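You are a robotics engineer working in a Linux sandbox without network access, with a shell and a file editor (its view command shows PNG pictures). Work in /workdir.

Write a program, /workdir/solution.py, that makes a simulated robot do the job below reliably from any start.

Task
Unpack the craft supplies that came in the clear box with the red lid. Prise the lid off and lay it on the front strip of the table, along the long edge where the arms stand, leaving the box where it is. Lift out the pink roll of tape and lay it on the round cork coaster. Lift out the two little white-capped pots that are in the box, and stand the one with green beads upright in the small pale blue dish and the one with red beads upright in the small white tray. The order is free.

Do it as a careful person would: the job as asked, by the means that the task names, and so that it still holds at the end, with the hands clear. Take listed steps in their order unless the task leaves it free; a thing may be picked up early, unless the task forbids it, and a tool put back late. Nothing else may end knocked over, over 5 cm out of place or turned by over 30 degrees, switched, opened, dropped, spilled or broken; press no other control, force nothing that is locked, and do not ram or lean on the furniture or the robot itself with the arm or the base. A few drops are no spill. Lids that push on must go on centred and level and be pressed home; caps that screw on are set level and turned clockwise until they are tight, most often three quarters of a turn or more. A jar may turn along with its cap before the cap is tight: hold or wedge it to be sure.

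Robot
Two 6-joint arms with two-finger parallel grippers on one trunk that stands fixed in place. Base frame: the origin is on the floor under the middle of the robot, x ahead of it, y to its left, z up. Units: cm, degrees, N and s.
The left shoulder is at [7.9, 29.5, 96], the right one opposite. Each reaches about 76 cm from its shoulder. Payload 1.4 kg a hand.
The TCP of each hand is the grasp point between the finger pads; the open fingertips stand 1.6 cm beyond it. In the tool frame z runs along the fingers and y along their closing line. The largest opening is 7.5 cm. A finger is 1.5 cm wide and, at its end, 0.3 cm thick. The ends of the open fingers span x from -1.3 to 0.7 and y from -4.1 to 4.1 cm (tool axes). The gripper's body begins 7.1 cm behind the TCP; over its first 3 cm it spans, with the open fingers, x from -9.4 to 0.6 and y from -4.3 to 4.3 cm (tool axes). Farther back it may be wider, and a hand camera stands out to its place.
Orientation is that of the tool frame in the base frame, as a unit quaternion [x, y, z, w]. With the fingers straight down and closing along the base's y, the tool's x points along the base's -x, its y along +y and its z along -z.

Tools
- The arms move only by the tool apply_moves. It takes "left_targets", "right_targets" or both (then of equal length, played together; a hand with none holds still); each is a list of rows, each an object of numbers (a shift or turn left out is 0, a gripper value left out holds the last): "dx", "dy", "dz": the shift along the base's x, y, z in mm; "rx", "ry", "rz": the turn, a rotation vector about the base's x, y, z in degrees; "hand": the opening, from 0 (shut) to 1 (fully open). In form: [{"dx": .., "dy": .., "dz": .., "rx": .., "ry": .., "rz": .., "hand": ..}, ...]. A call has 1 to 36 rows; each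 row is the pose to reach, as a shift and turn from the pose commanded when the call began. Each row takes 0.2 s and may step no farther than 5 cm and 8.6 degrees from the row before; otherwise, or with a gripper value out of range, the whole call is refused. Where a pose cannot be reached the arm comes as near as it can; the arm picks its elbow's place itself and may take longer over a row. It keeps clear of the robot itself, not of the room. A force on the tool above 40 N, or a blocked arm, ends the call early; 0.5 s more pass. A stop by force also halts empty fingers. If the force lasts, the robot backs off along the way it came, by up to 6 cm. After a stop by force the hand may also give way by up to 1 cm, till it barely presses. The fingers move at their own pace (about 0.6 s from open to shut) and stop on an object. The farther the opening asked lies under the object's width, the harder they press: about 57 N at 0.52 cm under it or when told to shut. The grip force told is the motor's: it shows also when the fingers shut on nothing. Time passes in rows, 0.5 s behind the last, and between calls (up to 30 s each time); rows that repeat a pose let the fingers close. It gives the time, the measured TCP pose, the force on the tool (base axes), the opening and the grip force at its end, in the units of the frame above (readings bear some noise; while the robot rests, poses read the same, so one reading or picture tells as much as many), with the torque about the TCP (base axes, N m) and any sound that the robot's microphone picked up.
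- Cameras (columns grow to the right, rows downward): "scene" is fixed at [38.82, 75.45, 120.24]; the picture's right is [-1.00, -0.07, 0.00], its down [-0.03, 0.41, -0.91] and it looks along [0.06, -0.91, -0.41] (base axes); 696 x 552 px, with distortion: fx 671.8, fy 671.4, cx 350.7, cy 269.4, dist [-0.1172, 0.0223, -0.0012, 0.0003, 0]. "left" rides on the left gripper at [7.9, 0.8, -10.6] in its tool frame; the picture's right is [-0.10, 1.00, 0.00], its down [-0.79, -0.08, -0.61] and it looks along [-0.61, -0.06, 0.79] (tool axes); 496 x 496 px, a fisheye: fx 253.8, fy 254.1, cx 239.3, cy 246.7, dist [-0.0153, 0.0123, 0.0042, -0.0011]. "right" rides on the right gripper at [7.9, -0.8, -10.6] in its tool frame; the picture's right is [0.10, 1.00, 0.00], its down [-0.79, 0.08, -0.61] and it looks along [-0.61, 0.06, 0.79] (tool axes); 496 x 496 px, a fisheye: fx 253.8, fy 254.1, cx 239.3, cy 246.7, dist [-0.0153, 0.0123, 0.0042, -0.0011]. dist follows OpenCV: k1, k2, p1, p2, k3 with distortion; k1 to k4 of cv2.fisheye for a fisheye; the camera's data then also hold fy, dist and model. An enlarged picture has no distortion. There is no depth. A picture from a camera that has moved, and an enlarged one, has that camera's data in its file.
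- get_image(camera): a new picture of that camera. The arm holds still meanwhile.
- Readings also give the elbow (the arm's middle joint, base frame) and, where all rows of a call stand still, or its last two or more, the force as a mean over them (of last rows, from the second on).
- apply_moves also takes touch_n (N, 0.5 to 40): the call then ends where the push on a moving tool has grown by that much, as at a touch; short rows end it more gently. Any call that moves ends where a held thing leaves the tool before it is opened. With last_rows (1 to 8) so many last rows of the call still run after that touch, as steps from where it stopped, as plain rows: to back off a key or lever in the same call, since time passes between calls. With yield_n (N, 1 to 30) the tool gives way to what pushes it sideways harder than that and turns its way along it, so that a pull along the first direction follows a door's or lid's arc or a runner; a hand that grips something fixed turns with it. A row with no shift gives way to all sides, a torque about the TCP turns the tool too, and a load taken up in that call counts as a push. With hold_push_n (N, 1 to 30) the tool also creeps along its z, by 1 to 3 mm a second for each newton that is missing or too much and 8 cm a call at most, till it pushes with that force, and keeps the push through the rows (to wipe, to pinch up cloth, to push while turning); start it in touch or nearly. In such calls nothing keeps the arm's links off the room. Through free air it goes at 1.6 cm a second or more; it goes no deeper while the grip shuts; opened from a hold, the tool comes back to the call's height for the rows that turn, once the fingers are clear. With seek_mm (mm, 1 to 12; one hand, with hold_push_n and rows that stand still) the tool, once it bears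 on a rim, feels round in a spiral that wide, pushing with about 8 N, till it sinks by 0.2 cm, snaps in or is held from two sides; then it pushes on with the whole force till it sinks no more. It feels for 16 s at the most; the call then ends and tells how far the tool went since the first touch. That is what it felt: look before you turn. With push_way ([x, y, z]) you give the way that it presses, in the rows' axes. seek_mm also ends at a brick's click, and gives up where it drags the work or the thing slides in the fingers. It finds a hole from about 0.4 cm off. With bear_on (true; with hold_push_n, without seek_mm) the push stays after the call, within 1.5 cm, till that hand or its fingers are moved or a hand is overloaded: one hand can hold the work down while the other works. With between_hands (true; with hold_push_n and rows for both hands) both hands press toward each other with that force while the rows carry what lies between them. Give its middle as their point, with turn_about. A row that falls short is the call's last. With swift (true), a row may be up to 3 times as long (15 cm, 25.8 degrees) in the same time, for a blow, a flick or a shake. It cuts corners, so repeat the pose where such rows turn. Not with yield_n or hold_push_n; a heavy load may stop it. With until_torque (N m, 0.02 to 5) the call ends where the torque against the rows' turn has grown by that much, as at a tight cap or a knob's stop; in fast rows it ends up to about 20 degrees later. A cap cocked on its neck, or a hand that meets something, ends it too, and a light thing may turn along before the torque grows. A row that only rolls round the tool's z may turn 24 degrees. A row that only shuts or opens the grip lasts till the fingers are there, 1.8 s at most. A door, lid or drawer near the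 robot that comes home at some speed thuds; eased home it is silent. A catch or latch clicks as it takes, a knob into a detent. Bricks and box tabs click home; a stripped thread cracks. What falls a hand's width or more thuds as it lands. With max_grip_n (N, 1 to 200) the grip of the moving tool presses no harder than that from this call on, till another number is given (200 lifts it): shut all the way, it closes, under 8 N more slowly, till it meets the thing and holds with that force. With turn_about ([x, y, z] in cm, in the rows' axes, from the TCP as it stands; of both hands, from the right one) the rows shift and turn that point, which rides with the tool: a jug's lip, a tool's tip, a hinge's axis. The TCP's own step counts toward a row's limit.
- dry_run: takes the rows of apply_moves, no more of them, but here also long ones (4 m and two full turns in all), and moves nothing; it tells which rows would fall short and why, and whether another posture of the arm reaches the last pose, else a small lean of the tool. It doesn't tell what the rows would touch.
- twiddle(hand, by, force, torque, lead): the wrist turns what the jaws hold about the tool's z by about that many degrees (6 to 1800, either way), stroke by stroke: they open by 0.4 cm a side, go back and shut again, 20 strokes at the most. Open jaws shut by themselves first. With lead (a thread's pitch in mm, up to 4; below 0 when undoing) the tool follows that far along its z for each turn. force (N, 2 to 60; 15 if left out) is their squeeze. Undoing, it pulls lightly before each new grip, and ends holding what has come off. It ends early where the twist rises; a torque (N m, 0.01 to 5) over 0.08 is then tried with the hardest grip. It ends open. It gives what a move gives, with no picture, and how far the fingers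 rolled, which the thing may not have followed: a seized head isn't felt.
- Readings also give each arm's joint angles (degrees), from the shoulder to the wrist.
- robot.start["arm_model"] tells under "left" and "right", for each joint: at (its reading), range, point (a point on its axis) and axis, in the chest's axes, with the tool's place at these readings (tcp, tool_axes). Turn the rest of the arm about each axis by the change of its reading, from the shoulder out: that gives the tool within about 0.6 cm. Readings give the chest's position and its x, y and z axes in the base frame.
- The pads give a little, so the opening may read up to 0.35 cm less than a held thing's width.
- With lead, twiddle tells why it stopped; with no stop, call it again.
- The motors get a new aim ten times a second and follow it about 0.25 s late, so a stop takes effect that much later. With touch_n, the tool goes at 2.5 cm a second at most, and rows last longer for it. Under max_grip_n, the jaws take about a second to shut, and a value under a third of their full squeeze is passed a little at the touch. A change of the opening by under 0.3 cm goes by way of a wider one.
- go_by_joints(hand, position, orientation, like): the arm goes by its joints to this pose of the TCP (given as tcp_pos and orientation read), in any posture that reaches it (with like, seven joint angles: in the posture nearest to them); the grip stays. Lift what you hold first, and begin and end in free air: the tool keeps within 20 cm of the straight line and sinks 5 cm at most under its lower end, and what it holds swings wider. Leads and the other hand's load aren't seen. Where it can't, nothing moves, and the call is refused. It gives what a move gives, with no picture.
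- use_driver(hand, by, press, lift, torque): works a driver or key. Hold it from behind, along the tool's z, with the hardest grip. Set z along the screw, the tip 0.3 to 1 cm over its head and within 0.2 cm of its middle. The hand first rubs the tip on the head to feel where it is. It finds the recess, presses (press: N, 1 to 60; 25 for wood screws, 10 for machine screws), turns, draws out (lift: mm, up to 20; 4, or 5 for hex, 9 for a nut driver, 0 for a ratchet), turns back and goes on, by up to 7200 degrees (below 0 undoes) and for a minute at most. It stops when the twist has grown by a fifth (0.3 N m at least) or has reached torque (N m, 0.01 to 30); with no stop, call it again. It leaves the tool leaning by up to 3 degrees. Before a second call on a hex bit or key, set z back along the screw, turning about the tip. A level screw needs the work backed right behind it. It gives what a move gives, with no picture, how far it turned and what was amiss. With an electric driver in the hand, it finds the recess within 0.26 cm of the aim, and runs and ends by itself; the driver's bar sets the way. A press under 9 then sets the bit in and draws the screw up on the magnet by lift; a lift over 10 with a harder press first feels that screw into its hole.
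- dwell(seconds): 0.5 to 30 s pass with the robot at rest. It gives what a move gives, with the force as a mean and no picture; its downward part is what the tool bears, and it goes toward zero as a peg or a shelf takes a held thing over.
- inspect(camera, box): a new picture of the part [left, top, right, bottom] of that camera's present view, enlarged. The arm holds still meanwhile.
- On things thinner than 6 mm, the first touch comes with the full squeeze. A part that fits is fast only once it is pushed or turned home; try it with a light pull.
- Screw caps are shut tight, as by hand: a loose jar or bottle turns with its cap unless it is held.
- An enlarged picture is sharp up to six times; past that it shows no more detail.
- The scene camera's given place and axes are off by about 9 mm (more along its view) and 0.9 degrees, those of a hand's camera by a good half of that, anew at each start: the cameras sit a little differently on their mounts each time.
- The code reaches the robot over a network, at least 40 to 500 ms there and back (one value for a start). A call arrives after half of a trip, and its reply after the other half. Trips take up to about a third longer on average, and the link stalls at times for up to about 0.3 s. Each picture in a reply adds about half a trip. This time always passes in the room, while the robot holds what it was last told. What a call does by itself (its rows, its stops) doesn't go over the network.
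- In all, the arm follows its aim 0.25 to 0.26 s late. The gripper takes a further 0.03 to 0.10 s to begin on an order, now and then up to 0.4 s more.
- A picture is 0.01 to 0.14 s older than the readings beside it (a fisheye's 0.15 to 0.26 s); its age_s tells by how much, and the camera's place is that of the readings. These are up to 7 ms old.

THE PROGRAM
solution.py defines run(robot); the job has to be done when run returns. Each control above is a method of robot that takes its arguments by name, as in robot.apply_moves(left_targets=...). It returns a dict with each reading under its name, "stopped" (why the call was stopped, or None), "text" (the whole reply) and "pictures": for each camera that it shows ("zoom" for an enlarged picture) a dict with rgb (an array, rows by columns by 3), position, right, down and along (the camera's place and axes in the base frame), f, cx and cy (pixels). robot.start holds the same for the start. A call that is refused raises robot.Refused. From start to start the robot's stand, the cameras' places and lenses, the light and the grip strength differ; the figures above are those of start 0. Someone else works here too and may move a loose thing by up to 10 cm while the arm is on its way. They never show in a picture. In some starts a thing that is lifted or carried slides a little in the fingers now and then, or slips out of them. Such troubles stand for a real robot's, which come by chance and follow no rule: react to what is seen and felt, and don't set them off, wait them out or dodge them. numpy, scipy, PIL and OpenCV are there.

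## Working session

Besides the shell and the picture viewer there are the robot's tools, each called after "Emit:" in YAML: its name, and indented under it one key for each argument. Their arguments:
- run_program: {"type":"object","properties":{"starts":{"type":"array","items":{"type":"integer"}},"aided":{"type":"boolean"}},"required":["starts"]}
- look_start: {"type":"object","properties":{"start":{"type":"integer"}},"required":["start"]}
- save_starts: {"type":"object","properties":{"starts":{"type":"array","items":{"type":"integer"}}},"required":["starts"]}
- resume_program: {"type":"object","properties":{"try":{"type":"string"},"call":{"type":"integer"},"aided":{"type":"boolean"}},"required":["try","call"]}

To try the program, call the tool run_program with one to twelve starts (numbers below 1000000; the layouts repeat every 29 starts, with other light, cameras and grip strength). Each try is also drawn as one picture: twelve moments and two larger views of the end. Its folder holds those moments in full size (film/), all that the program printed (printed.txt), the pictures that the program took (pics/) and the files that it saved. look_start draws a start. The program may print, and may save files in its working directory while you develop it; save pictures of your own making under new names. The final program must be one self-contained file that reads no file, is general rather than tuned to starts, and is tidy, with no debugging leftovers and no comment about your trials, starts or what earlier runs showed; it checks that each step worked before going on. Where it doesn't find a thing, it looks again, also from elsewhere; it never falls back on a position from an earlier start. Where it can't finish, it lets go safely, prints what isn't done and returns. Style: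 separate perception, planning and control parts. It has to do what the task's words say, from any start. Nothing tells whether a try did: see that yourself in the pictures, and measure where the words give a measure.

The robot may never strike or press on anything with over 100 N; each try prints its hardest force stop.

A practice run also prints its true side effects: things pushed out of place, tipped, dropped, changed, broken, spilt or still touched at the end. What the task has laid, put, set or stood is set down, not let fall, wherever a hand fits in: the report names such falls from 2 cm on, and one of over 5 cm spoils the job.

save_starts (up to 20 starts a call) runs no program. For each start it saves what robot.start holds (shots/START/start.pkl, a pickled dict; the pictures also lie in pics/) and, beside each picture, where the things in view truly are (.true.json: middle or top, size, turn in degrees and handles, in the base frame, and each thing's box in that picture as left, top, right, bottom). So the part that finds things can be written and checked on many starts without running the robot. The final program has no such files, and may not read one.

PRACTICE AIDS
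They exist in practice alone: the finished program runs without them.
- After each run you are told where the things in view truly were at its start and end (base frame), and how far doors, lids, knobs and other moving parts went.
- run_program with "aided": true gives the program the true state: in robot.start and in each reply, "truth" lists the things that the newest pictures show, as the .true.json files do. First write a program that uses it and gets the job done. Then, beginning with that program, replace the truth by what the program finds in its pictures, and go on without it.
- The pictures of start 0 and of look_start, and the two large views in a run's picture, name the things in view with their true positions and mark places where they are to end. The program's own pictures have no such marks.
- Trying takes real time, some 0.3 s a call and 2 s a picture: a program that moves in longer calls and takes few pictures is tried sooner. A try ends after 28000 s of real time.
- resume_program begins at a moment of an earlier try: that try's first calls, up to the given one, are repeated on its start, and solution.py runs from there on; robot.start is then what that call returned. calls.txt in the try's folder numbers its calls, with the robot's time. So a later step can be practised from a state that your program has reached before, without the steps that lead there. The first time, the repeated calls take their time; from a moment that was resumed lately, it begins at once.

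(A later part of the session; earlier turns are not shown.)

```bash
cd /workdir; cat src/1_base.py src/2_see.py
```

```text
"""Unpack the craft box: prise off its lid, then set out the two bead pots and the roll of tape.

The file has five parts: geometry, perception, control, planning and the job itself.
Lengths are in cm, angles in degrees and forces in N, all in the robot's base frame.
"""
import re
from contextlib import suppress
from copy import copy
from dataclasses import dataclass, replace
from itertools import product

import cv2
import numpy as np
from scipy.ndimage import gaussian_filter1d
from scipy.optimize import least_squares, lsq_linear
from scipy.spatial.transform import Rotation

# ======================================================================================
# Geometry, and the shapes of the gripper and of the things
# ======================================================================================

UP = np.array([0.0, 0.0, 1.0])


def unit(v):
    v = np.asarray(v, float)
    return v / (np.linalg.norm(v, axis=-1, keepdims=True) + 1e-12)


def turn(rotvec):
    return Rotation.from_rotvec(np.radians(rotvec)).as_matrix()


def rotvec(matrix):
    return np.degrees(Rotation.from_matrix(matrix).as_rotvec())


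def frame_of(axes):
    """The rotation matrix nearest to three given axes."""
    return Rotation.from_matrix(np.array(axes, float).T).as_matrix()


def yawed(angle):
    return turn([0, 0, angle])


def heading(v):
    return float(np.degrees(np.arctan2(v[1], v[0])))


def wrap(angle, period=360):
    return (angle + period / 2) % period - period / 2


def apart(a, b):
    """Distance between two points, seen from above."""
    return float(np.hypot(a[0] - b[0], a[1] - b[1]))


class Pose:
    """A rigid frame; `@` chains frames or carries points out of the frame."""

    def __init__(self, p=(0, 0, 0), R=np.eye(3)):
        self.p, self.R = np.array(p, float), R

    def __matmul__(self, other):
        if isinstance(other, Pose):
            return Pose(self.p + self.R @ other.p, self.R @ other.R)
        return np.asarray(other, float) @ self.R.T + self.p

    def inv(self):
        return Pose(-self.R.T @ self.p, self.R.T)

    def raised(self, dz):
        return Pose(self.p + dz * UP, self.R)

    def nudged(self, twist):
        """Shifted by the first three numbers, and turned about its own origin by the last three."""
        return Pose(self.p + twist[:3], turn(twist[3:]) @ self.R)

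    def twist_to(self, other):
        return np.r_[other.p - self.p, rotvec(other.R @ self.R.T)]

    def toward(self, other, share):
        return self.nudged(share * self.twist_to(other))

    def steps_to(self, other, step, angle):
        needed = np.linalg.norm(self.twist_to(other).reshape(2, 3), axis=1) / [step, angle]
        return max(1, int(np.ceil(needed.max())))

    @property
    def yaw(self):
        return heading(self.R[:, 0])


def rounded_rect(half_x, half_y, radius, z, per_corner=8):
    """Anticlockwise points on the corners of a level rounded rectangle."""
    points = []
    for k, (sx, sy) in enumerate([(1, 1), (-1, 1), (-1, -1), (1, -1)]):
        t = np.linspace(0, np.pi / 2, per_corner) + k * np.pi / 2
        points.append(np.c_[sx * (half_x - radius) + radius * np.cos(t),
                            sy * (half_y - radius) + radius * np.sin(t), np.full(per_corner, z)])
    return np.vstack(points)


def circle(radius, z, count=48):
    t = np.linspace(0, 2 * np.pi, count, endpoint=False)
    return np.c_[radius * np.cos(t), radius * np.sin(t), np.full(count, z)]


def along(corners, step):
    """Evenly spread points of a polyline, and its direction at each."""
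    points, ways = [], []
    for a, b in zip(corners, corners[1:]):
        count = max(1, round(np.linalg.norm(b - a) / step))
        points.append(a + (b - a) * ((np.arange(count) + 0.5) / count)[:, None])
        ways.append(np.tile(unit(b - a), (count, 1)))
    return np.vstack(points), np.vstack(ways)


# The gripper, in its tool frame.
FULL_OPENING = 7.5
TIP = np.array([0.0, 0.0, 1.6])
CAMERA = np.array([7.9, 0.0, -10.6])
FINGER_OUTLINE = np.array([          # as the hand's camera sees it; y counts from the pad
    [0.89, 2.06, -5], [0.89, 1.15, -2.8], [0.89, 0.63, -1.6], [0.89, 0.32, 0], [0.61, 0.27, 1.6],
    [0.61, 0, 1.6], [-0.47, 0, 1.6], [-1.85, 0, 0], [-3.11, 0, -2], [-4.45, 0, -4]])

# The lid, about its middle, with x along it: its body and the two tabs at its ends.
LID_HALF = np.array([8.48, 4.9, 0.83])
LID_PARTS = [np.vstack([rounded_rect(8.48, 4.9, 2.95, -0.83), rounded_rect(8.48, 4.9, 2.95, 0.73),
                        rounded_rect(8.35, 4.77, 2.82, 0.83)])]
LID_PARTS += [np.array([[end * x, y, z] for x in (8.37, 8.62) for y in (-2.5, 2.5) for z in (-1.74, 0.38)])
              for end in (1, -1)]
LID_RIM = 4.33                       # the middle of the raised rim along the long sides
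LID_RECESS = 0.55                    # the floor inside that rim
LID_SEATED, LID_LOOSE, LID_LYING = 5.95, 6.1, 1.3     # heights of its middle over the table

# The box and the small things, with heights over what they stand on.
BOX_HEIGHT = 6.1
BOX_WALL = 4.15                      # half the outer width just under the lid
CAP_RADIUS, CAP_HEIGHT, POT_HEIGHT = 1.55, 0.9, 4.7
TAPE_RADIUS, TAPE_HOLE, TAPE_HEIGHT = 2.2, 1.45, 1.5


# ======================================================================================
# Perception
# ======================================================================================

class View:
    """A picture with its camera. `fix` moves the camera from its given to its estimated place."""

    def __init__(self, picture, fix=Pose()):
        self.rgb = np.asarray(picture["rgb"], np.float32)
        self.pose = fix @ Pose(picture["position"], frame_of([picture[axis] for axis in ("right", "down", "along")]))
        self.focal = np.array([picture["f"], picture.get("fy", picture["f"])], float)
        self.centre = np.array([picture["cx"], picture["cy"]], float)
        self.fisheye = picture.get("model") == "fisheye"
        self.dist = np.array(picture.get("dist", np.zeros(5)), float)
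        self.clear = np.ones(self.rgb.shape[:2], np.uint8)
        self.tones = {}

    def tone(self, shape):
        if shape not in self.tones:
            self.tones[shape] = shape.tone(self.rgb, 0.9)
        return self.tones[shape]

    @property
    def eye(self):
        return self.pose.p

    def project(self, points):
        c = (np.asarray(points, float) - self.eye) @ self.pose.R
        if self.fisheye:
            r = np.hypot(c[..., :1], c[..., 1:2]) + 1e-12
            t = np.arctan2(r, c[..., 2:])
            xy = c[..., :2] * t * np.polyval(np.r_[self.dist[::-1], 1], t * t) / r
        else:
            k1, k2, p1, p2, k3 = self.dist
            x, y = np.moveaxis(np.clip(c[..., :2] / np.maximum(c[..., 2:], 1e-3), -1.2, 1.2), -1, 0)
            rr = x * x + y * y
            grow = 1 + rr * (k1 + rr * (k2 + rr * k3))
            xy = np.stack([x * grow + 2 * p1 * x * y + p2 * (rr + 2 * x * x),
                           y * grow + 2 * p2 * x * y + p1 * (rr + 2 * y * y)], -1)
        return xy * self.focal + self.centre

    def rays(self, pixels):
        xy = (np.asarray(pixels, float) - self.centre) / self.focal
        if self.fisheye:
            t = r = np.linalg.norm(xy, axis=1) + 1e-12
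            for _ in range(6):
                t = r / np.polyval(np.r_[self.dist[::-1], 1], t * t)
            c = np.c_[xy * (np.sin(t) / r)[:, None], np.cos(t)]
        else:
            c = unit(np.c_[cv2.undistortPoints(xy[:, None], np.eye(3), self.dist)[:, 0], np.ones(len(xy))])
        return c @ self.pose.R.T

    def on_plane(self, pixels, z):
        rays = self.rays(pixels)
        return self.eye + rays * ((z - self.eye[2]) / np.minimum(rays[:, 2], -1e-3))[:, None]

    def edge(self, points, ways):
        """Pixels of a contour and their outward normals; it runs anticlockwise to the eye."""
        pixels = self.project(points)
        way = unit(self.project(points + 0.02 * ways) - pixels)
        return pixels, np.stack([-way[..., 1], way[..., 0]], -1)

    def steepness(self, points):
        """The sine of the angle at which the camera looks down on points."""
        return unit(self.eye - points)[..., 2]

    def shows(self, pixels):
        return sample(self.clear, pixels, cv2.BORDER_CONSTANT) > 0.99

    def hide(self, points):
        """Mark whatever lies behind the hull of these points as telling nothing."""
        cv2.fillConvexPoly(self.clear, cv2.convexHull(self.project(points).round().astype(np.int32)), 0)

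    def hide_gripper(self, tool, opening):
        """Mark the gripper, and the dark corners of the fisheye, as telling nothing."""
        self.clear[:] = 0
        cv2.circle(self.clear, tuple(int(c) for c in self.centre), int(1.06 * self.focal[0]), 1, -1)
        shapes = [np.array([[0.6, y, z] for y, z in ((-8, -6), (8, -6), (8, -10), (-8, -10))]) + [[-6, 0, 0]]]
        for side in (1, -1):
            finger = np.vstack([FINGER_OUTLINE, [[-7, 0, -7], [-7, 4, -8], [0.9, 3.5, -7.5]]])
            shapes.append((finger + [0, opening / 2, 0]) * [1, side, 1])
        for shape in shapes:
            outline = self.project(tool @ along(np.vstack([shape, shape[:1]]), 0.3)[0]).round().astype(np.int32)
            cv2.fillPoly(self.clear, [outline], 0)
            cv2.polylines(self.clear, [outline], True, 0, 5)
        self.clear[int(self.project(tool @ [-6, 0, -6])[1]):] = 0


def sample(image, pixels, border=cv2.BORDER_REPLICATE):
    pixels = np.asarray(pixels, np.float32)
    grid = pixels.reshape(-1 if pixels.ndim < 3 else len(pixels), 1 if pixels.ndim < 3 else -1, 2)
    values = cv2.remap(image.astype(np.float32), grid, None, cv2.INTER_LINEAR, borderMode=border)
    return values.reshape(pixels.shape[:-1] + image.shape[2:])


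def blur(image, sigma):
    return cv2.GaussianBlur(image, (0, 0), sigma)


def strongest(image, pixels, normals, reach, rim=False):
    """Along each normal, where the image falls most steeply (or peaks most sharply), and how much."""
    offsets = np.arange(-reach - 1, reach + 1.01, 0.5)
    profile = sample(image, pixels[:, None] + normals[:, None] * offsets[:, None])
    response = profile[:, 2:-2] - (profile[:, :-4] + profile[:, 4:]) / 2 if rim else profile[:, 1:-3] - profile[:, 3:-1]
    k = np.clip(response.argmax(1), 1, response.shape[1] - 2)
    before, peak, after = (response[np.arange(len(k)), k + d] for d in (-1, 0, 1))
    fine = np.clip(0.5 * (before - after) / np.minimum(before - 2 * peak + after, -1e-9), -1, 1)
    return pixels + normals * (offsets[k + 2] + 0.5 * fine)[:, None], peak


def fit_camera_mount(picture, tool, opening):
    """How the hand's camera truly sits, from where it sees its own fingers.

    Returns the correction in the tool frame and the fit's error in pixels.
    """
    view = View(picture, tool.inv())
    parts = [along(((FINGER_OUTLINE + [0, opening / 2, 0]) * [1, side, 1])[::side], 0.25) for side in (1, -1)]
    points, ways = (np.vstack(part) for part in zip(*parts))
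    given, spread = view.pose, np.array([0.45, 0.4, 0.5, 0.35, 0.35, 0.35])
    image = blur(view.rgb[..., 0], 0.8)

    def seen_with(x):
        view.pose = given.nudged(x)
        return view.edge(points, ways)

    level, shifts = np.log(blur(image, 1.5) + 10), np.mgrid[-36:37:2, -36:37:2].reshape(2, -1).T[:, None]
    best = -np.inf
    for nearer in np.arange(-2.5, 2.6, 0.5):
        pixels, normals = seen_with(np.r_[nearer * given.R[:, 2], 0, 0, 0])
        contrast = sample(level, pixels + 3 * normals + shifts) - sample(level, pixels - 3 * normals + shifts)
        scores = np.clip(contrast, -0.4, 0.4).mean(1)
        if scores.max() > best:
            best, rough = scores.max(), pixels + shifts[scores.argmax()]
    x = least_squares(lambda x: np.r_[0.2 * (seen_with(x)[0] - rough).ravel(), x / spread], np.zeros(6)).x
    for reach in (8, 6, 4, 3, 2):
        pixels, normals = seen_with(x)
        found, _ = strongest(-image, pixels, normals, reach)
        fit = least_squares(lambda x: np.r_[((seen_with(x)[0] - found) * normals).sum(1) / 0.6, x / spread],
                            x, loss="soft_l1")
        x = fit.x
    seen_with(x)
    return view.pose @ given.inv(), 0.6 * float(np.median(np.abs(fit.fun[:-6])))


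class Sighting:
    """A thing's pose as a view shows it. Subclasses tell by how many pixels a pose misses its edges."""

    def __init__(self, view, pose, oblong=True):
        self.view, self.pose, self.oblong = view, pose, oblong
        self.level = 0.0             # the height over the table at which the thing must be
        self.wobble = np.array([0.04, 0.04, 0.06, 0.5, 0.5, 0.5 if oblong else 100])     # how it may differ from that

    def fit(self, guess, spread, scale=0.7):
        """Fit the pose to the edges, within about `spread` of the guess. Large misses count for less."""
        def residuals(twist):
            misses = self.misses(guess.nudged(twist)) / scale
            return np.r_[misses / (1 + misses * misses) ** 0.3, twist / spread]

        self.pose = guess.nudged(least_squares(residuals, guess.twist_to(self.pose), x_scale=[1, 1, 1, 5, 5, 5],
                                               max_nfev=20, ftol=1e-3).x)

    def equations(self):
        """Slopes and misses such that `slopes @ twist + misses` is unit noise for the twist to the true pose.
        Neighbouring edge points err alike, and blur may make the whole outline swell or shrink."""
        misses = self.misses(self.pose)
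        slopes = [(self.misses(self.pose.nudged(0.02 * twist)) - misses) / 0.02 for twist in np.eye(6)]
        weights = 1 / (1 + misses * misses)
        system = np.array([*slopes, misses]).T
        system -= 0.7 * np.average(system, axis=0, weights=weights)
        system = np.linalg.qr(system * np.sqrt(60 * weights / len(weights))[:, None], mode="r")
        return system[:6, :6], system[:6, 6]


# ---- The lid -------------------------------------------------------------------------

def red_patches(view):
    """Masks of the larger red patches, largest first."""
    rgb = blur(view.rgb, 0.7)
    r, g, b = np.moveaxis(rgb, -1, 0)
    red = (r - g - np.abs(g - b)) / (r + g + b + 30) > 0.12
    _, labels, stats, _ = cv2.connectedComponentsWithStats(red.astype(np.uint8))
    return [labels == k for k in 1 + np.argsort(-stats[1:, cv2.CC_STAT_AREA])[:4]
            if stats[k, cv2.CC_STAT_AREA] > 500]


def free_outline(view, mask, count=250, reach=3.0):
    """Sub-pixel points of a red patch's outline, where it lies before a lighter ground."""
    contour = max(cv2.findContours(mask.astype(np.uint8), cv2.RETR_EXTERNAL, cv2.CHAIN_APPROX_NONE)[0], key=len)
    contour = gaussian_filter1d(contour[:, 0].astype(float), 1.5, axis=0, mode="wrap")
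    way = unit(np.roll(contour, -2, 0) - np.roll(contour, 2, 0))
    every = max(1, len(contour) // count)
    pixels, normals = contour[::every], np.c_[-way[:, 1], way[:, 0]][::every]
    offsets = np.linspace(-reach, reach, 25)
    profile = sample(view.rgb, pixels[:, None] + normals[:, None] * offsets[:, None])
    inner, outer = profile[:, :3].mean(1), profile[:, -3:].mean(1)
    step = outer - inner
    crossed = ((profile - inner[:, None]) * step[:, None]).sum(2) / ((step * step).sum(1) + 1e-6)[:, None]
    pixels = pixels + normals * (reach * 25 / 24 * (1 - 2 * np.clip(crossed, 0, 1).mean(1)))[:, None]
    lighter = outer.sum(1) > 0.95 * inner.sum(1)
    neutral = (outer[:, 0] - outer[:, 1]) / (outer.sum(1) + 30) < 0.08
    return pixels[lighter & neutral & view.shows(pixels)]


def outside_hull(points, corners):
    hull = corners[cv2.convexHull(corners.astype(np.float32), returnPoints=False)[:, 0]]
    sides = np.roll(hull, -1, 0) - hull
    normals = unit(np.c_[sides[:, 1], -sides[:, 0]])
    return (points @ normals.T - (hull * normals).sum(1)).max(1)


class LidSighting(Sighting):
    """The lid, by its outline against what lies behind it."""

    def __init__(self, view, pose, pixels):
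        super().__init__(view, pose)
        rays = view.rays(pixels) @ view.pose.R
        self.axes = Rotation.align_vectors([rays.mean(0)], [UP])[0].as_matrix()
        rays = rays @ self.axes
        flat, to_pixels = rays[:, :2] / rays[:, 2:], np.abs(rays[:, 2]) ** 1.5 * view.focal[0]
        outermost = outside_hull(flat, flat) * to_pixels > -5        # glare may have eaten into the patch
        self.flat, self.to_pixels = flat[outermost], to_pixels[outermost]

    def misses(self, pose):
        parts = [(self.view.pose.inv() @ pose) @ part @ self.axes for part in LID_PARTS]
        gaps = [outside_hull(self.flat, part[:, :2] / np.maximum(part[:, 2:], 0.5)) for part in parts]
        return np.min(gaps, 0) * self.to_pixels


def find_lid(view, height, near=None):
    """A sighting of the lid at about this height, or None. `near` is where it is expected."""
    for mask in red_patches(view):
        pixels = free_outline(view, mask)
        if len(pixels) < 60:
            continue
        guesses = [] if near is None else [near]
        top = view.on_plane(np.argwhere(mask)[::7, ::-1], height + LID_HALF[2] / 2)
        middle, size, angle = cv2.minAreaRect(top[:, :2].astype(np.float32))
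        if 9 < max(size) < 32:
            guesses.append(Pose([*middle, height], yawed(wrap(angle + (90 if size[1] > size[0] else 0), 180))))
        for guess in guesses:
            lid = LidSighting(view, guess, pixels)
            for scale in (5, 0.7):
                lid.fit(guess, np.array([3, 3, 1.5, 3, 3, 10]), scale)
            whole = np.ptp(view.project(lid.pose @ LID_PARTS[0]), axis=0).max()
            if (np.mean(np.abs(lid.misses(lid.pose)) < 1) > 0.7 and np.ptp(pixels, axis=0).max() > 0.6 * whole
                    and abs(lid.pose.p[2] - height) < 4 and lid.pose.R[2, 2] > 0.97):
                return lid
    return None


def find_lid_below(view, ceiling):
    """A sighting of the lid when its height is not known yet, or None."""
    for height in ceiling - np.arange(5, 45, 5):
        lid = find_lid(view, height)
        if lid:
            for _ in range(2):
                lid = find_lid(view, lid.pose.p[2], lid.pose) or lid
            return lid
    return None
```

```bash
cd /workdir; cat src/2b_table.py src/2c_things.py src/2d_scene.py
```

```text
# ---- The table -----------------------------------------------------------------------

class Overhead:
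    """A view redrawn to scale as if from straight above, for things at one height.
    Rows run along x and columns along y."""

    def __init__(self, view, centre, half, z, cell):
        self.cell, self.z = cell, z
        self.xs, self.ys = (c + np.arange(-h, h, cell) for c, h in zip(centre[:2], np.broadcast_to(half, 2)))
        self.points = np.stack([*np.meshgrid(self.xs, self.ys, indexing="ij"),
                                np.full((len(self.xs), len(self.ys)), z)], -1)
        pixels = view.project(self.points)
        self.rgb, self.shown = sample(view.rgb, pixels), view.shows(pixels)

    def pixels(self, points):
        return (np.asarray(points)[..., 1::-1] - [self.ys[0], self.xs[0]]) / self.cell


def chroma(rgb):
    return rgb / (rgb.sum(-1, keepdims=True) + 1e-3)


def table_colour(view, near, z):
    """The table's colour in this view: that of the lighter half of what lies round a place."""
    above = Overhead(view, near, 14, z, 0.4)
    rgb = above.rgb[above.shown] if above.shown.any() else view.rgb.reshape(-1, 3)
    return np.median(rgb[rgb.sum(1) >= np.median(rgb.sum(1))], axis=0)


def bare_table(above, colour):
    """Where an overhead picture shows nothing but the table, lit or shaded."""
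    rgb = cv2.medianBlur(above.rgb, 5) / colour
    return (np.abs(chroma(rgb) - 1 / 3).sum(-1) < 0.07) & (rgb.mean(-1) > 0.4)


def find_front_edge(view, box, z):
    """A frame on the table's near edge, abreast of the box and with x into the table, or None."""
    above = Overhead(view, box - [16, 0, 0], (24, 36), z, 0.2)
    bare = bare_table(above, table_colour(view, box, z))
    evidence = np.where(above.shown, bare - 0.5, 0).astype(np.float32)
    depths, offsets = np.arange(-34, -4, 0.2), np.arange(-34, 34, 0.5)
    best, edge = 0.3, None
    for angle in np.arange(-15, 15.1, 1.0):
        lines = Pose(box, yawed(angle)) @ np.stack(np.broadcast_arrays(depths[:, None], offsets, 0), -1)
        profile = sample(evidence, above.pixels(lines), cv2.BORDER_CONSTANT).mean(1)
        rise = np.convolve(profile, np.r_[np.ones(8), -np.ones(8)] / 8, "same")
        if rise.max() > best:
            best = rise.max()
            edge = Pose([*box[:2], z], yawed(angle)) @ Pose([depths[rise.argmax()] - 0.1, 0, 0])
    return edge


def is_bare(view, spot, half):
    """Whether the view shows a rectangle of the table to be free."""
    above = Overhead(view, spot.p, max(half) + 3, spot.p[2], 0.2)
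    inside = (np.abs((spot.inv() @ above.points)[..., :2]) < half).all(-1)
    taken = ~bare_table(above, table_colour(view, spot.p, spot.p[2])) & above.shown
    return above.shown[inside].mean() > 0.7 and taken[inside].mean() < 0.01


# ---- The open box and the small things -----------------------------------------------

class Shape:
    """What a thing looks like from above.

    Across its level contours a blend of the colours' logarithms falls from the inside out, or,
    for a thin rim, peaks. `tint` bounds its colour as the logarithms of red/green and blue/green
    against the table's. `floor` is the height at which something stands in or on it.
    """

    def __init__(self, loops, blend, tint, least=0.55, faint=0.006, rim=False, skirt=0.0, floor=None):
        step = sum(np.ptp(loop, axis=0).max() for loop in loops) / 20
        parts = [along(np.vstack([loop, loop[:1]]), step) for loop in loops]
        self.points, self.ways = (np.vstack(part) for part in zip(*parts))
        self.blend, self.tint = np.array(blend, np.float32), np.array(tint)
        self.least, self.faint, self.rim, self.skirt, self.floor = least, faint, rim, skirt, floor
        self.top, self.half = self.points[0, 2], self.points[:, :2].max(0)
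        self.oblong = np.ptp(self.half) > 0.5

    def tone(self, rgb, sigma):
        return 1.7 * np.log(blur(rgb, sigma) + 90) @ self.blend

    def contour(self, view, pose):
        """Points of the contours; where the side shows, its foot counts."""
        points = pose @ self.points
        facing = (np.cross(self.ways @ pose.R.T, UP) * (view.eye - points)).sum(1) > 0
        return points - self.skirt * facing[:, None] * UP

    def covers(self, pose, point, margin=0.0):
        local = np.abs(pose.inv() @ point)[:2]
        return bool((local < self.half + margin).all() if self.oblong else np.hypot(*local) < self.half[0] + margin)


GREY, NEUTRAL = np.full(3, 1 / 3), ((-0.15, -0.2), (0.15, 0.2))
POT = Shape([circle(CAP_RADIUS, POT_HEIGHT)], GREY, NEUTRAL, least=0.65)
SHAPES = {
    "box": Shape([rounded_rect(8.1, 4.5, 2.6, BOX_HEIGHT)], GREY, NEUTRAL, floor=0.4),
    "coaster": Shape([circle(4.04, 0.45, 64)], (0, -0.3, -0.7), ((-0.1, -0.9), (0.4, -0.1)), skirt=0.45, floor=0.5),
    "dish": Shape([circle(4.1, 1.45, 64)], (-1.5, 0, 1.5), ((-0.4, -0.04), (-0.01, 0.4)), least=0.5, floor=0.38),
    "tray": Shape([rounded_rect(4.27, 2.34, 0.6, 1.1, 3)], GREY, NEUTRAL, least=0.7, faint=0.015, rim=True, floor=0.25),
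    "tape": Shape([circle(TAPE_RADIUS, TAPE_HEIGHT), circle(TAPE_HOLE, TAPE_HEIGHT)[::-1]],
                  (0.9, -1.0, 0.5), ((0.1, 0.05), (0.9, 0.9)), least=0.45),
    "green": POT,
    "red": POT,
}
POTS = ("green", "red")
VISIBLE = frozenset(SHAPES) - {"box"}        # the clear box is known by its lid, and then by what is in it
PLACES = {"red": "tray", "green": "dish", "tape": "coaster"}


class ShapeSighting(Sighting):
    """A small thing, by the edges along its level contours."""

    def __init__(self, view, pose, shape):
        super().__init__(view, pose, shape.oblong)
        self.shape = shape

    def trace(self, reach):
        """Find the edges within so many pixels of the contours."""
        shape, view = self.shape, self.view
        points = shape.contour(view, self.pose)
        pixels, normals = view.edge(points, shape.ways @ self.pose.R.T)
        found, strength = strongest(view.tone(shape), pixels, normals, reach, shape.rim)
        self.shown = view.shows(pixels + 3 * normals) & view.shows(pixels - 3 * normals)
        valid = self.shown & (strength > shape.faint)
        self.points, self.found, self.normals = self.pose.inv() @ points[valid], found[valid], normals[valid]

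    def misses(self, pose):
        return ((self.view.project(pose @ self.points) - self.found) * self.normals).sum(1)

    def share(self):
        """How much of the contours lies on edges."""
        return (np.abs(self.misses(self.pose)) < 0.9).sum() / max(self.shown.sum(), 0.7 * len(self.shown))

    def colour(self):
        ring = self.shape.points[:len(self.shape.points) // 2 if self.shape is SHAPES["tape"] else None]
        pixels = self.view.project(self.pose @ (ring * [0.83, 0.83, 1]))
        return np.median(sample(self.view.rgb, pixels)[self.view.shows(pixels)].reshape(-1, 3), axis=0) + 1

    def foot(self, z):
        """Where the thing is if it stands at this height."""
        middle = self.view.project(self.pose @ (self.shape.top * UP))
        return self.view.on_plane([middle], z + self.shape.top)[0] - self.shape.top * UP


def candidates(view, shape, near, radius, turns):
    """Poses, best first, at which the picture's edges run as the shape's would."""
    cell = shape.half[0] / (20 if shape.oblong else 11)
    above = Overhead(view, near, radius + 1.4 * shape.half[0], near[2] + shape.top, cell)
    d_x, d_y = np.gradient(shape.tone(above.rgb, 1.0))
    fields = np.array([np.gradient(d_x)[0], np.gradient(d_x)[1], np.gradient(d_y)[1]] if shape.rim else [d_x, d_y])
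    shown = cv2.erode(above.shown.astype(np.uint8), np.ones((5, 5)))
    fields *= shown / (np.linalg.norm(fields, axis=0) + 0.008)
    half = int(1.1 * np.linalg.norm(shape.points[:, :2], axis=1).max() / cell) + 1
    best, best_yaw = np.full(shown.shape, -1.0), np.zeros(shown.shape)
    for yaw in turns if shape.oblong else [0]:
        x, y = (np.cross(shape.ways, UP) @ yawed(yaw).T).T[:2]
        for scale in (0.94, 1.0, 1.06):
            cells = tuple((half + scale * (shape.points @ yawed(yaw).T)[:, :2] / cell).round().astype(int).T)
            score = 0
            for field, weights in zip(fields, [x * x, 2 * x * y, y * y] if shape.rim else [x, y]):
                kernel = np.zeros((2 * half + 1,) * 2, np.float32)
                np.add.at(kernel, cells, -weights / len(weights))
                score = score + cv2.filter2D(field, -1, kernel, borderType=cv2.BORDER_CONSTANT)
            best_yaw[score > best] = yaw
            best = np.maximum(best, score)
    steep = view.steepness(above.points) > 0.5
    within = np.linalg.norm(above.points[..., :2] - near[:2], axis=-1) < radius
    peaks = np.argwhere((best == cv2.dilate(best, np.ones((9, 9)))) & (best > 0.22) & steep & within)
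    return [Pose(above.points[peak] - shape.top * UP, yawed(best_yaw[peak]))
            for peak in sorted(map(tuple, peaks), key=lambda peak: -best[peak])]


def sightings_of(view, shape, poses, table, least):
    """Those of the poses at which the view has the shape's colour and contours, fitted, best first.
    A poorer fit beside a better one is its shadow's, and a glancing view tells too little."""
    found = []
    for pose in poses:
        sighting = ShapeSighting(view, pose, shape)
        tint = np.log(sighting.colour() / table)
        tint = tint[[0, 2]] - tint[1]
        if (tint < shape.tint[0]).any() or (tint > shape.tint[1]).any():
            continue
        for reach in (max(3, round(0.06 * np.ptp(view.project(pose @ shape.points), axis=0).max())), 3, 2):
            sighting.trace(reach)
            sighting.fit(pose, np.array([5, 5, 0.6, 1.5, 1.5, 20 if shape.oblong else 0.1]))
        found.append(sighting)
    found.sort(key=ShapeSighting.share, reverse=True)
    return [sighting for k, sighting in enumerate(found)
            if sighting.share() > least and view.steepness(sighting.pose @ (shape.top * UP)) > 0.6
            and all(apart(sighting.pose.p, better.pose.p) > shape.half[0] for better in found[:k])]


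def beads(view, foot, table):
    """How red (about 0.2 for red beads, 0 for green) and how light the inside of a pot looks."""
    facing = heading(view.eye - foot)
    side = [yawed(facing + angle) @ [1.1, 0, z] for angle in range(-60, 61, 10) for z in np.arange(0.6, 3.3, 0.2)]
    rgb = (sample(blur(view.rgb, 1.0), view.project(foot + side)) + 3) / (table + 3)
    darkest = rgb[rgb[:, 2] <= np.percentile(rgb[:, 2], 35)]
    return float(np.median(np.log(darkest[:, 0] / darkest[:, 1]))), float(np.median(darkest[:, 2]))


def body_of(name, margin=0.0):
    """Points round the foot and the top of a pot or of the tape."""
    radius, height = (CAP_RADIUS, POT_HEIGHT) if name in POTS else (TAPE_RADIUS, TAPE_HEIGHT)
    return np.vstack([circle(radius + margin, -margin, 16), circle(radius + margin, height + margin, 16)])


def likeness(first, second, points):
    """How alike (up to 1) two pictures of one camera are, within the hull of the points."""
    covered = copy(first)
    covered.clear = first.clear.copy()
    covered.hide(points)
    patch = first.clear > covered.clear
    greys = [np.log(view.rgb.mean(2) + 12) for view in (first, second)]
    return float(np.corrcoef([(blur(grey, 1.5) - blur(grey, 6))[patch] for grey in greys])[0, 1])


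# ---- Putting the views together ------------------------------------------------------

class Belief:
    """One joint normal distribution over named blocks of numbers."""

    def __init__(self, sizes):
        ends = np.cumsum(list(sizes.values()))
        self.slots = {name: slice(end - size, end) for (name, size), end in zip(sizes.items(), ends)}
        self.mean, self.cov = np.zeros(ends[-1]), np.zeros((ends[-1], ends[-1]))

    def __getitem__(self, name):
        return self.mean[self.slots[name]]

    def rows(self, name):
        """The matrix that picks a block out of all the numbers."""
        return np.eye(len(self.mean))[self.slots[name]]

    def drift(self, name, noise, keep=1.0):
        """Keep only a share of a block, and add noise of this covariance."""
        slot = self.slots[name]
        self.mean[slot] *= keep
        self.cov[slot] *= keep
        self.cov[:, slot] *= keep
        self.cov[slot, slot] += noise

    def set(self, name, mean, spread):
        self.drift(name, np.diag(np.square(spread)), keep=0.0)
        self.mean[self.slots[name]] = mean

    def copy(self, source, name):
        rows = np.eye(len(self.mean))
        rows[self.slots[name]] = self.rows(source)
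        self.mean, self.cov = rows @ self.mean, rows @ self.cov @ rows.T

    def surprise(self, rows, misses, noise):
        """The chi-square of a measurement which says that `rows @ change + misses` is noise."""
        return float(misses @ np.linalg.solve(rows @ self.cov @ rows.T + noise, misses))

    def learn(self, rows, misses, noise):
        """The Kalman update for such a measurement."""
        gain = np.linalg.solve(rows @ self.cov @ rows.T + noise, rows @ self.cov).T
        self.mean = self.mean - gain @ misses
        self.cov = self.cov - gain @ rows @ self.cov
        self.cov = (self.cov + self.cov.T) / 2


class Scene:
    """The table's height and the things on it. Each view corrects both them and the arm that took it."""

    BLOCKS = {"table": 1, "lid": 3, **dict.fromkeys(SHAPES, 3)}      # of the belief: x, y and yaw of each thing
    ANYWHERE = np.array([20, 20, 60.0])
    UNLIKELY = 22.0                  # a chi-square

    def __init__(self, belief, lid):
        self.belief, self.levels = belief, {}
        belief.set("table", lid.p[2] - LID_SEATED, [1.5])
        self.put("lid", lid, LID_SEATED, [2, 2, 5])
        self.put("box", lid, 0.0, [2, 2, 5])

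    def __contains__(self, name):
        return name in self.levels

    def __getitem__(self, name):
        """The pose of a thing's foot, or of the lid's middle."""
        x, y, yaw = self.belief[name]
        return Pose([x, y, self.table + self.levels[name]], yawed(wrap(yaw, 180)))

    @property
    def table(self):
        return self.belief["table"][0]

    def put(self, name, pose, level, spread):
        self.belief.set(name, [*pose.p[:2], pose.yaw], spread)
        self.levels[name] = level

    def colour(self, view):
        return table_colour(view, self["box"].p, self.table)

    def holder(self, point):
        """The name of what a thing at this point stands in or on, or None."""
        return next((name for name, shape in SHAPES.items()
                     if shape.floor and name in self and shape.covers(self[name], point)), None)

    def level(self, point):
        holder = self.holder(point)
        return SHAPES[holder].floor if holder else 0.0

    def floor(self, point):
        return np.array([*point[:2], self.table + self.level(point)])

    def swap_pots(self):
        green, red = (self.belief.slots[pot] for pot in POTS)
        self.belief.slots.update(green=red, red=green)
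        self.levels.update(green=self.levels["red"], red=self.levels["green"])

    def measurement(self, arm, name, sighting, anywhere=False):
        """What a sighting says of the belief; with `anywhere`, only through the thing's height and lean."""
        seen = sighting.pose
        last = seen if anywhere else self[name]
        expected = Pose([*last.p[:2], self.table + sighting.level],
                        yawed(seen.yaw + wrap(last.yaw - seen.yaw, 180) * sighting.oblong))
        thing, lever = np.zeros((6, len(self.belief.mean))), np.eye(6)
        thing[[0, 1, 5, 2]] = np.vstack([self.belief.rows(name), self.belief.rows("table")])
        lever[:3, 3:] = np.radians(np.cross(expected.p - arm.pose.p, np.eye(3)))
        wobble = sighting.wobble.copy()
        wobble[[0, 1, 5]] += anywhere * self.ANYWHERE
        slopes, misses = sighting.equations()
        return (slopes @ (thing - lever @ arm.error_rows()), misses + slopes @ seen.twist_to(expected),
                np.eye(6) + (slopes * wobble ** 2) @ slopes.T)

    def surprise(self, arm, name, sighting, anywhere=False):
        if not anywhere and name not in self:
            return np.inf
        return self.belief.surprise(*self.measurement(arm, name, sighting, anywhere))

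    def absorb(self, arm, view, sightings):
        """Take in the sightings of one view, the least surprising first.
        A thing that is far from where it was has been moved, or is new."""
        pending = dict(sightings)
        while pending:
            surprise, name = min((self.surprise(arm, name, sighting), name) for name, sighting in pending.items())
            sighting, before = pending.pop(name), arm.pose
            note("chi", name, surprise, self.surprise(arm, name, sighting, True))
            if surprise > self.UNLIKELY:
                self.put(name, sighting.pose, sighting.level, self.ANYWHERE)
            self.levels[name] = sighting.level
            self.belief.learn(*self.measurement(arm, name, sighting))
            for rider in (view, *sightings.values()):
                rider.pose = arm.pose @ before.inv() @ rider.pose

    def see_lid(self, arm, view, loose):
        """Look for the lid; it stays on the box, or on the table, unless the view rules that out.
        Returns whether it was seen."""
        last = self["lid"]
        lid = (find_lid(view, last.p[2], last)
               or find_lid(view, self.table + (LID_LYING if self.lid_on_box else LID_SEATED)))
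        if lid is None:
            return False
        on_box = (LID_LOOSE, (0.15, 1, 1)) if loose else (LID_SEATED, (0.06, 0.5, 0.5))
        lying = LID_LYING, (0.3, 4, 4)
        askew = lid.pose.p[2] - self.table, (1.5, 10, 10)
        for lid.level, lid.wobble[2:5] in (on_box, lying, askew) if self.lid_on_box else (lying, on_box, askew):
            if self.surprise(arm, "lid", lid, anywhere=True) < self.UNLIKELY:
                break
        self.absorb(arm, view, {"lid": lid})
        if lid.level == on_box[0]:
            self.belief.copy("lid", "box")
        return True

    @property
    def lid_on_box(self):
        return self.levels["lid"] > (LID_LYING + LID_SEATED) / 2

    def search(self, arm, view, name, widely, taken=()):
        """A sighting of a thing where it was or else, if `widely`, farther off; or None."""
        shape, colour, searches = SHAPES[name], self.colour(view), []
        if name in self:
            last = self[name]
            searches.append((last.p, 2.2 if shape is POT else 4, last.yaw + np.array([-6, 0, 6]), False))
            searches += [(last.p, 15, range(0, 180, 6), True)] * widely
        elif widely:
            box = self["box"].p
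            searches.append((box, 32, range(0, 180, 6), True) if shape.floor else (self.floor(box), 8, [0], True))
        for near, radius, turns, wide in searches:
            poses = [pose for pose in candidates(view, shape, near, radius, turns)
                     if all(apart(pose.p, other) > 2.4 for other in taken)]
            for sighting in sightings_of(view, shape, poses[:6 if wide else 3], colour, shape.least + 0.08 * wide):
                foot = sighting.foot(near[2])
                sighting.level = 0.0 if shape.floor else self.level(foot)
                if shape is POT and wide and beads(view, foot, colour)[1] > 0.5:
                    continue
                if self.surprise(arm, name, sighting, anywhere=True) < self.UNLIKELY:
                    return sighting
                note("implausible", name, self.surprise(arm, name, sighting, True), sighting.pose.p)
        return None

    def update(self, arm, view, wanted, held=None):
        """Take in a view. All things in it serve to correct the arm, but only the wanted ones
        are searched for widely. Returns the names of what was seen."""
        packed = {name: self["box"].inv() @ self[name].p for name in set(PLACES) - {held}
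                  if name in self and self.holder(self[name].p) == "box"}
        for name in packed:
            self.belief.drift(name, 0.08 ** 2 * np.eye(3))
        seen = set()
        for group in (("coaster", "dish", "tray", "tape"), POTS):
            sightings = {}
            for name in sorted(set(group) - {held}, key=lambda name: (name in wanted, name)):
                taken = [other.pose.p for other in sightings.values() if name in POTS]
                sighting = self.search(arm, view, name, name in wanted, taken)
                if sighting:
                    sightings[name] = sighting
            self.absorb(arm, view, sightings)
            seen |= set(sightings)
        shifts = [self["box"].inv() @ self[name].p - packed[name] for name in seen & set(packed)]
        if shifts and np.linalg.norm(shifts, axis=1).min() > 0.8:        # the box has moved, with all that is in it
            shift = self["box"].R @ np.mean(shifts, axis=0)
            for name in {"box", *packed} - seen:
                self.put(name, Pose(self[name].p + shift, self[name].R), self.levels[name], [0.7, 0.7, 5])
        return seen
```

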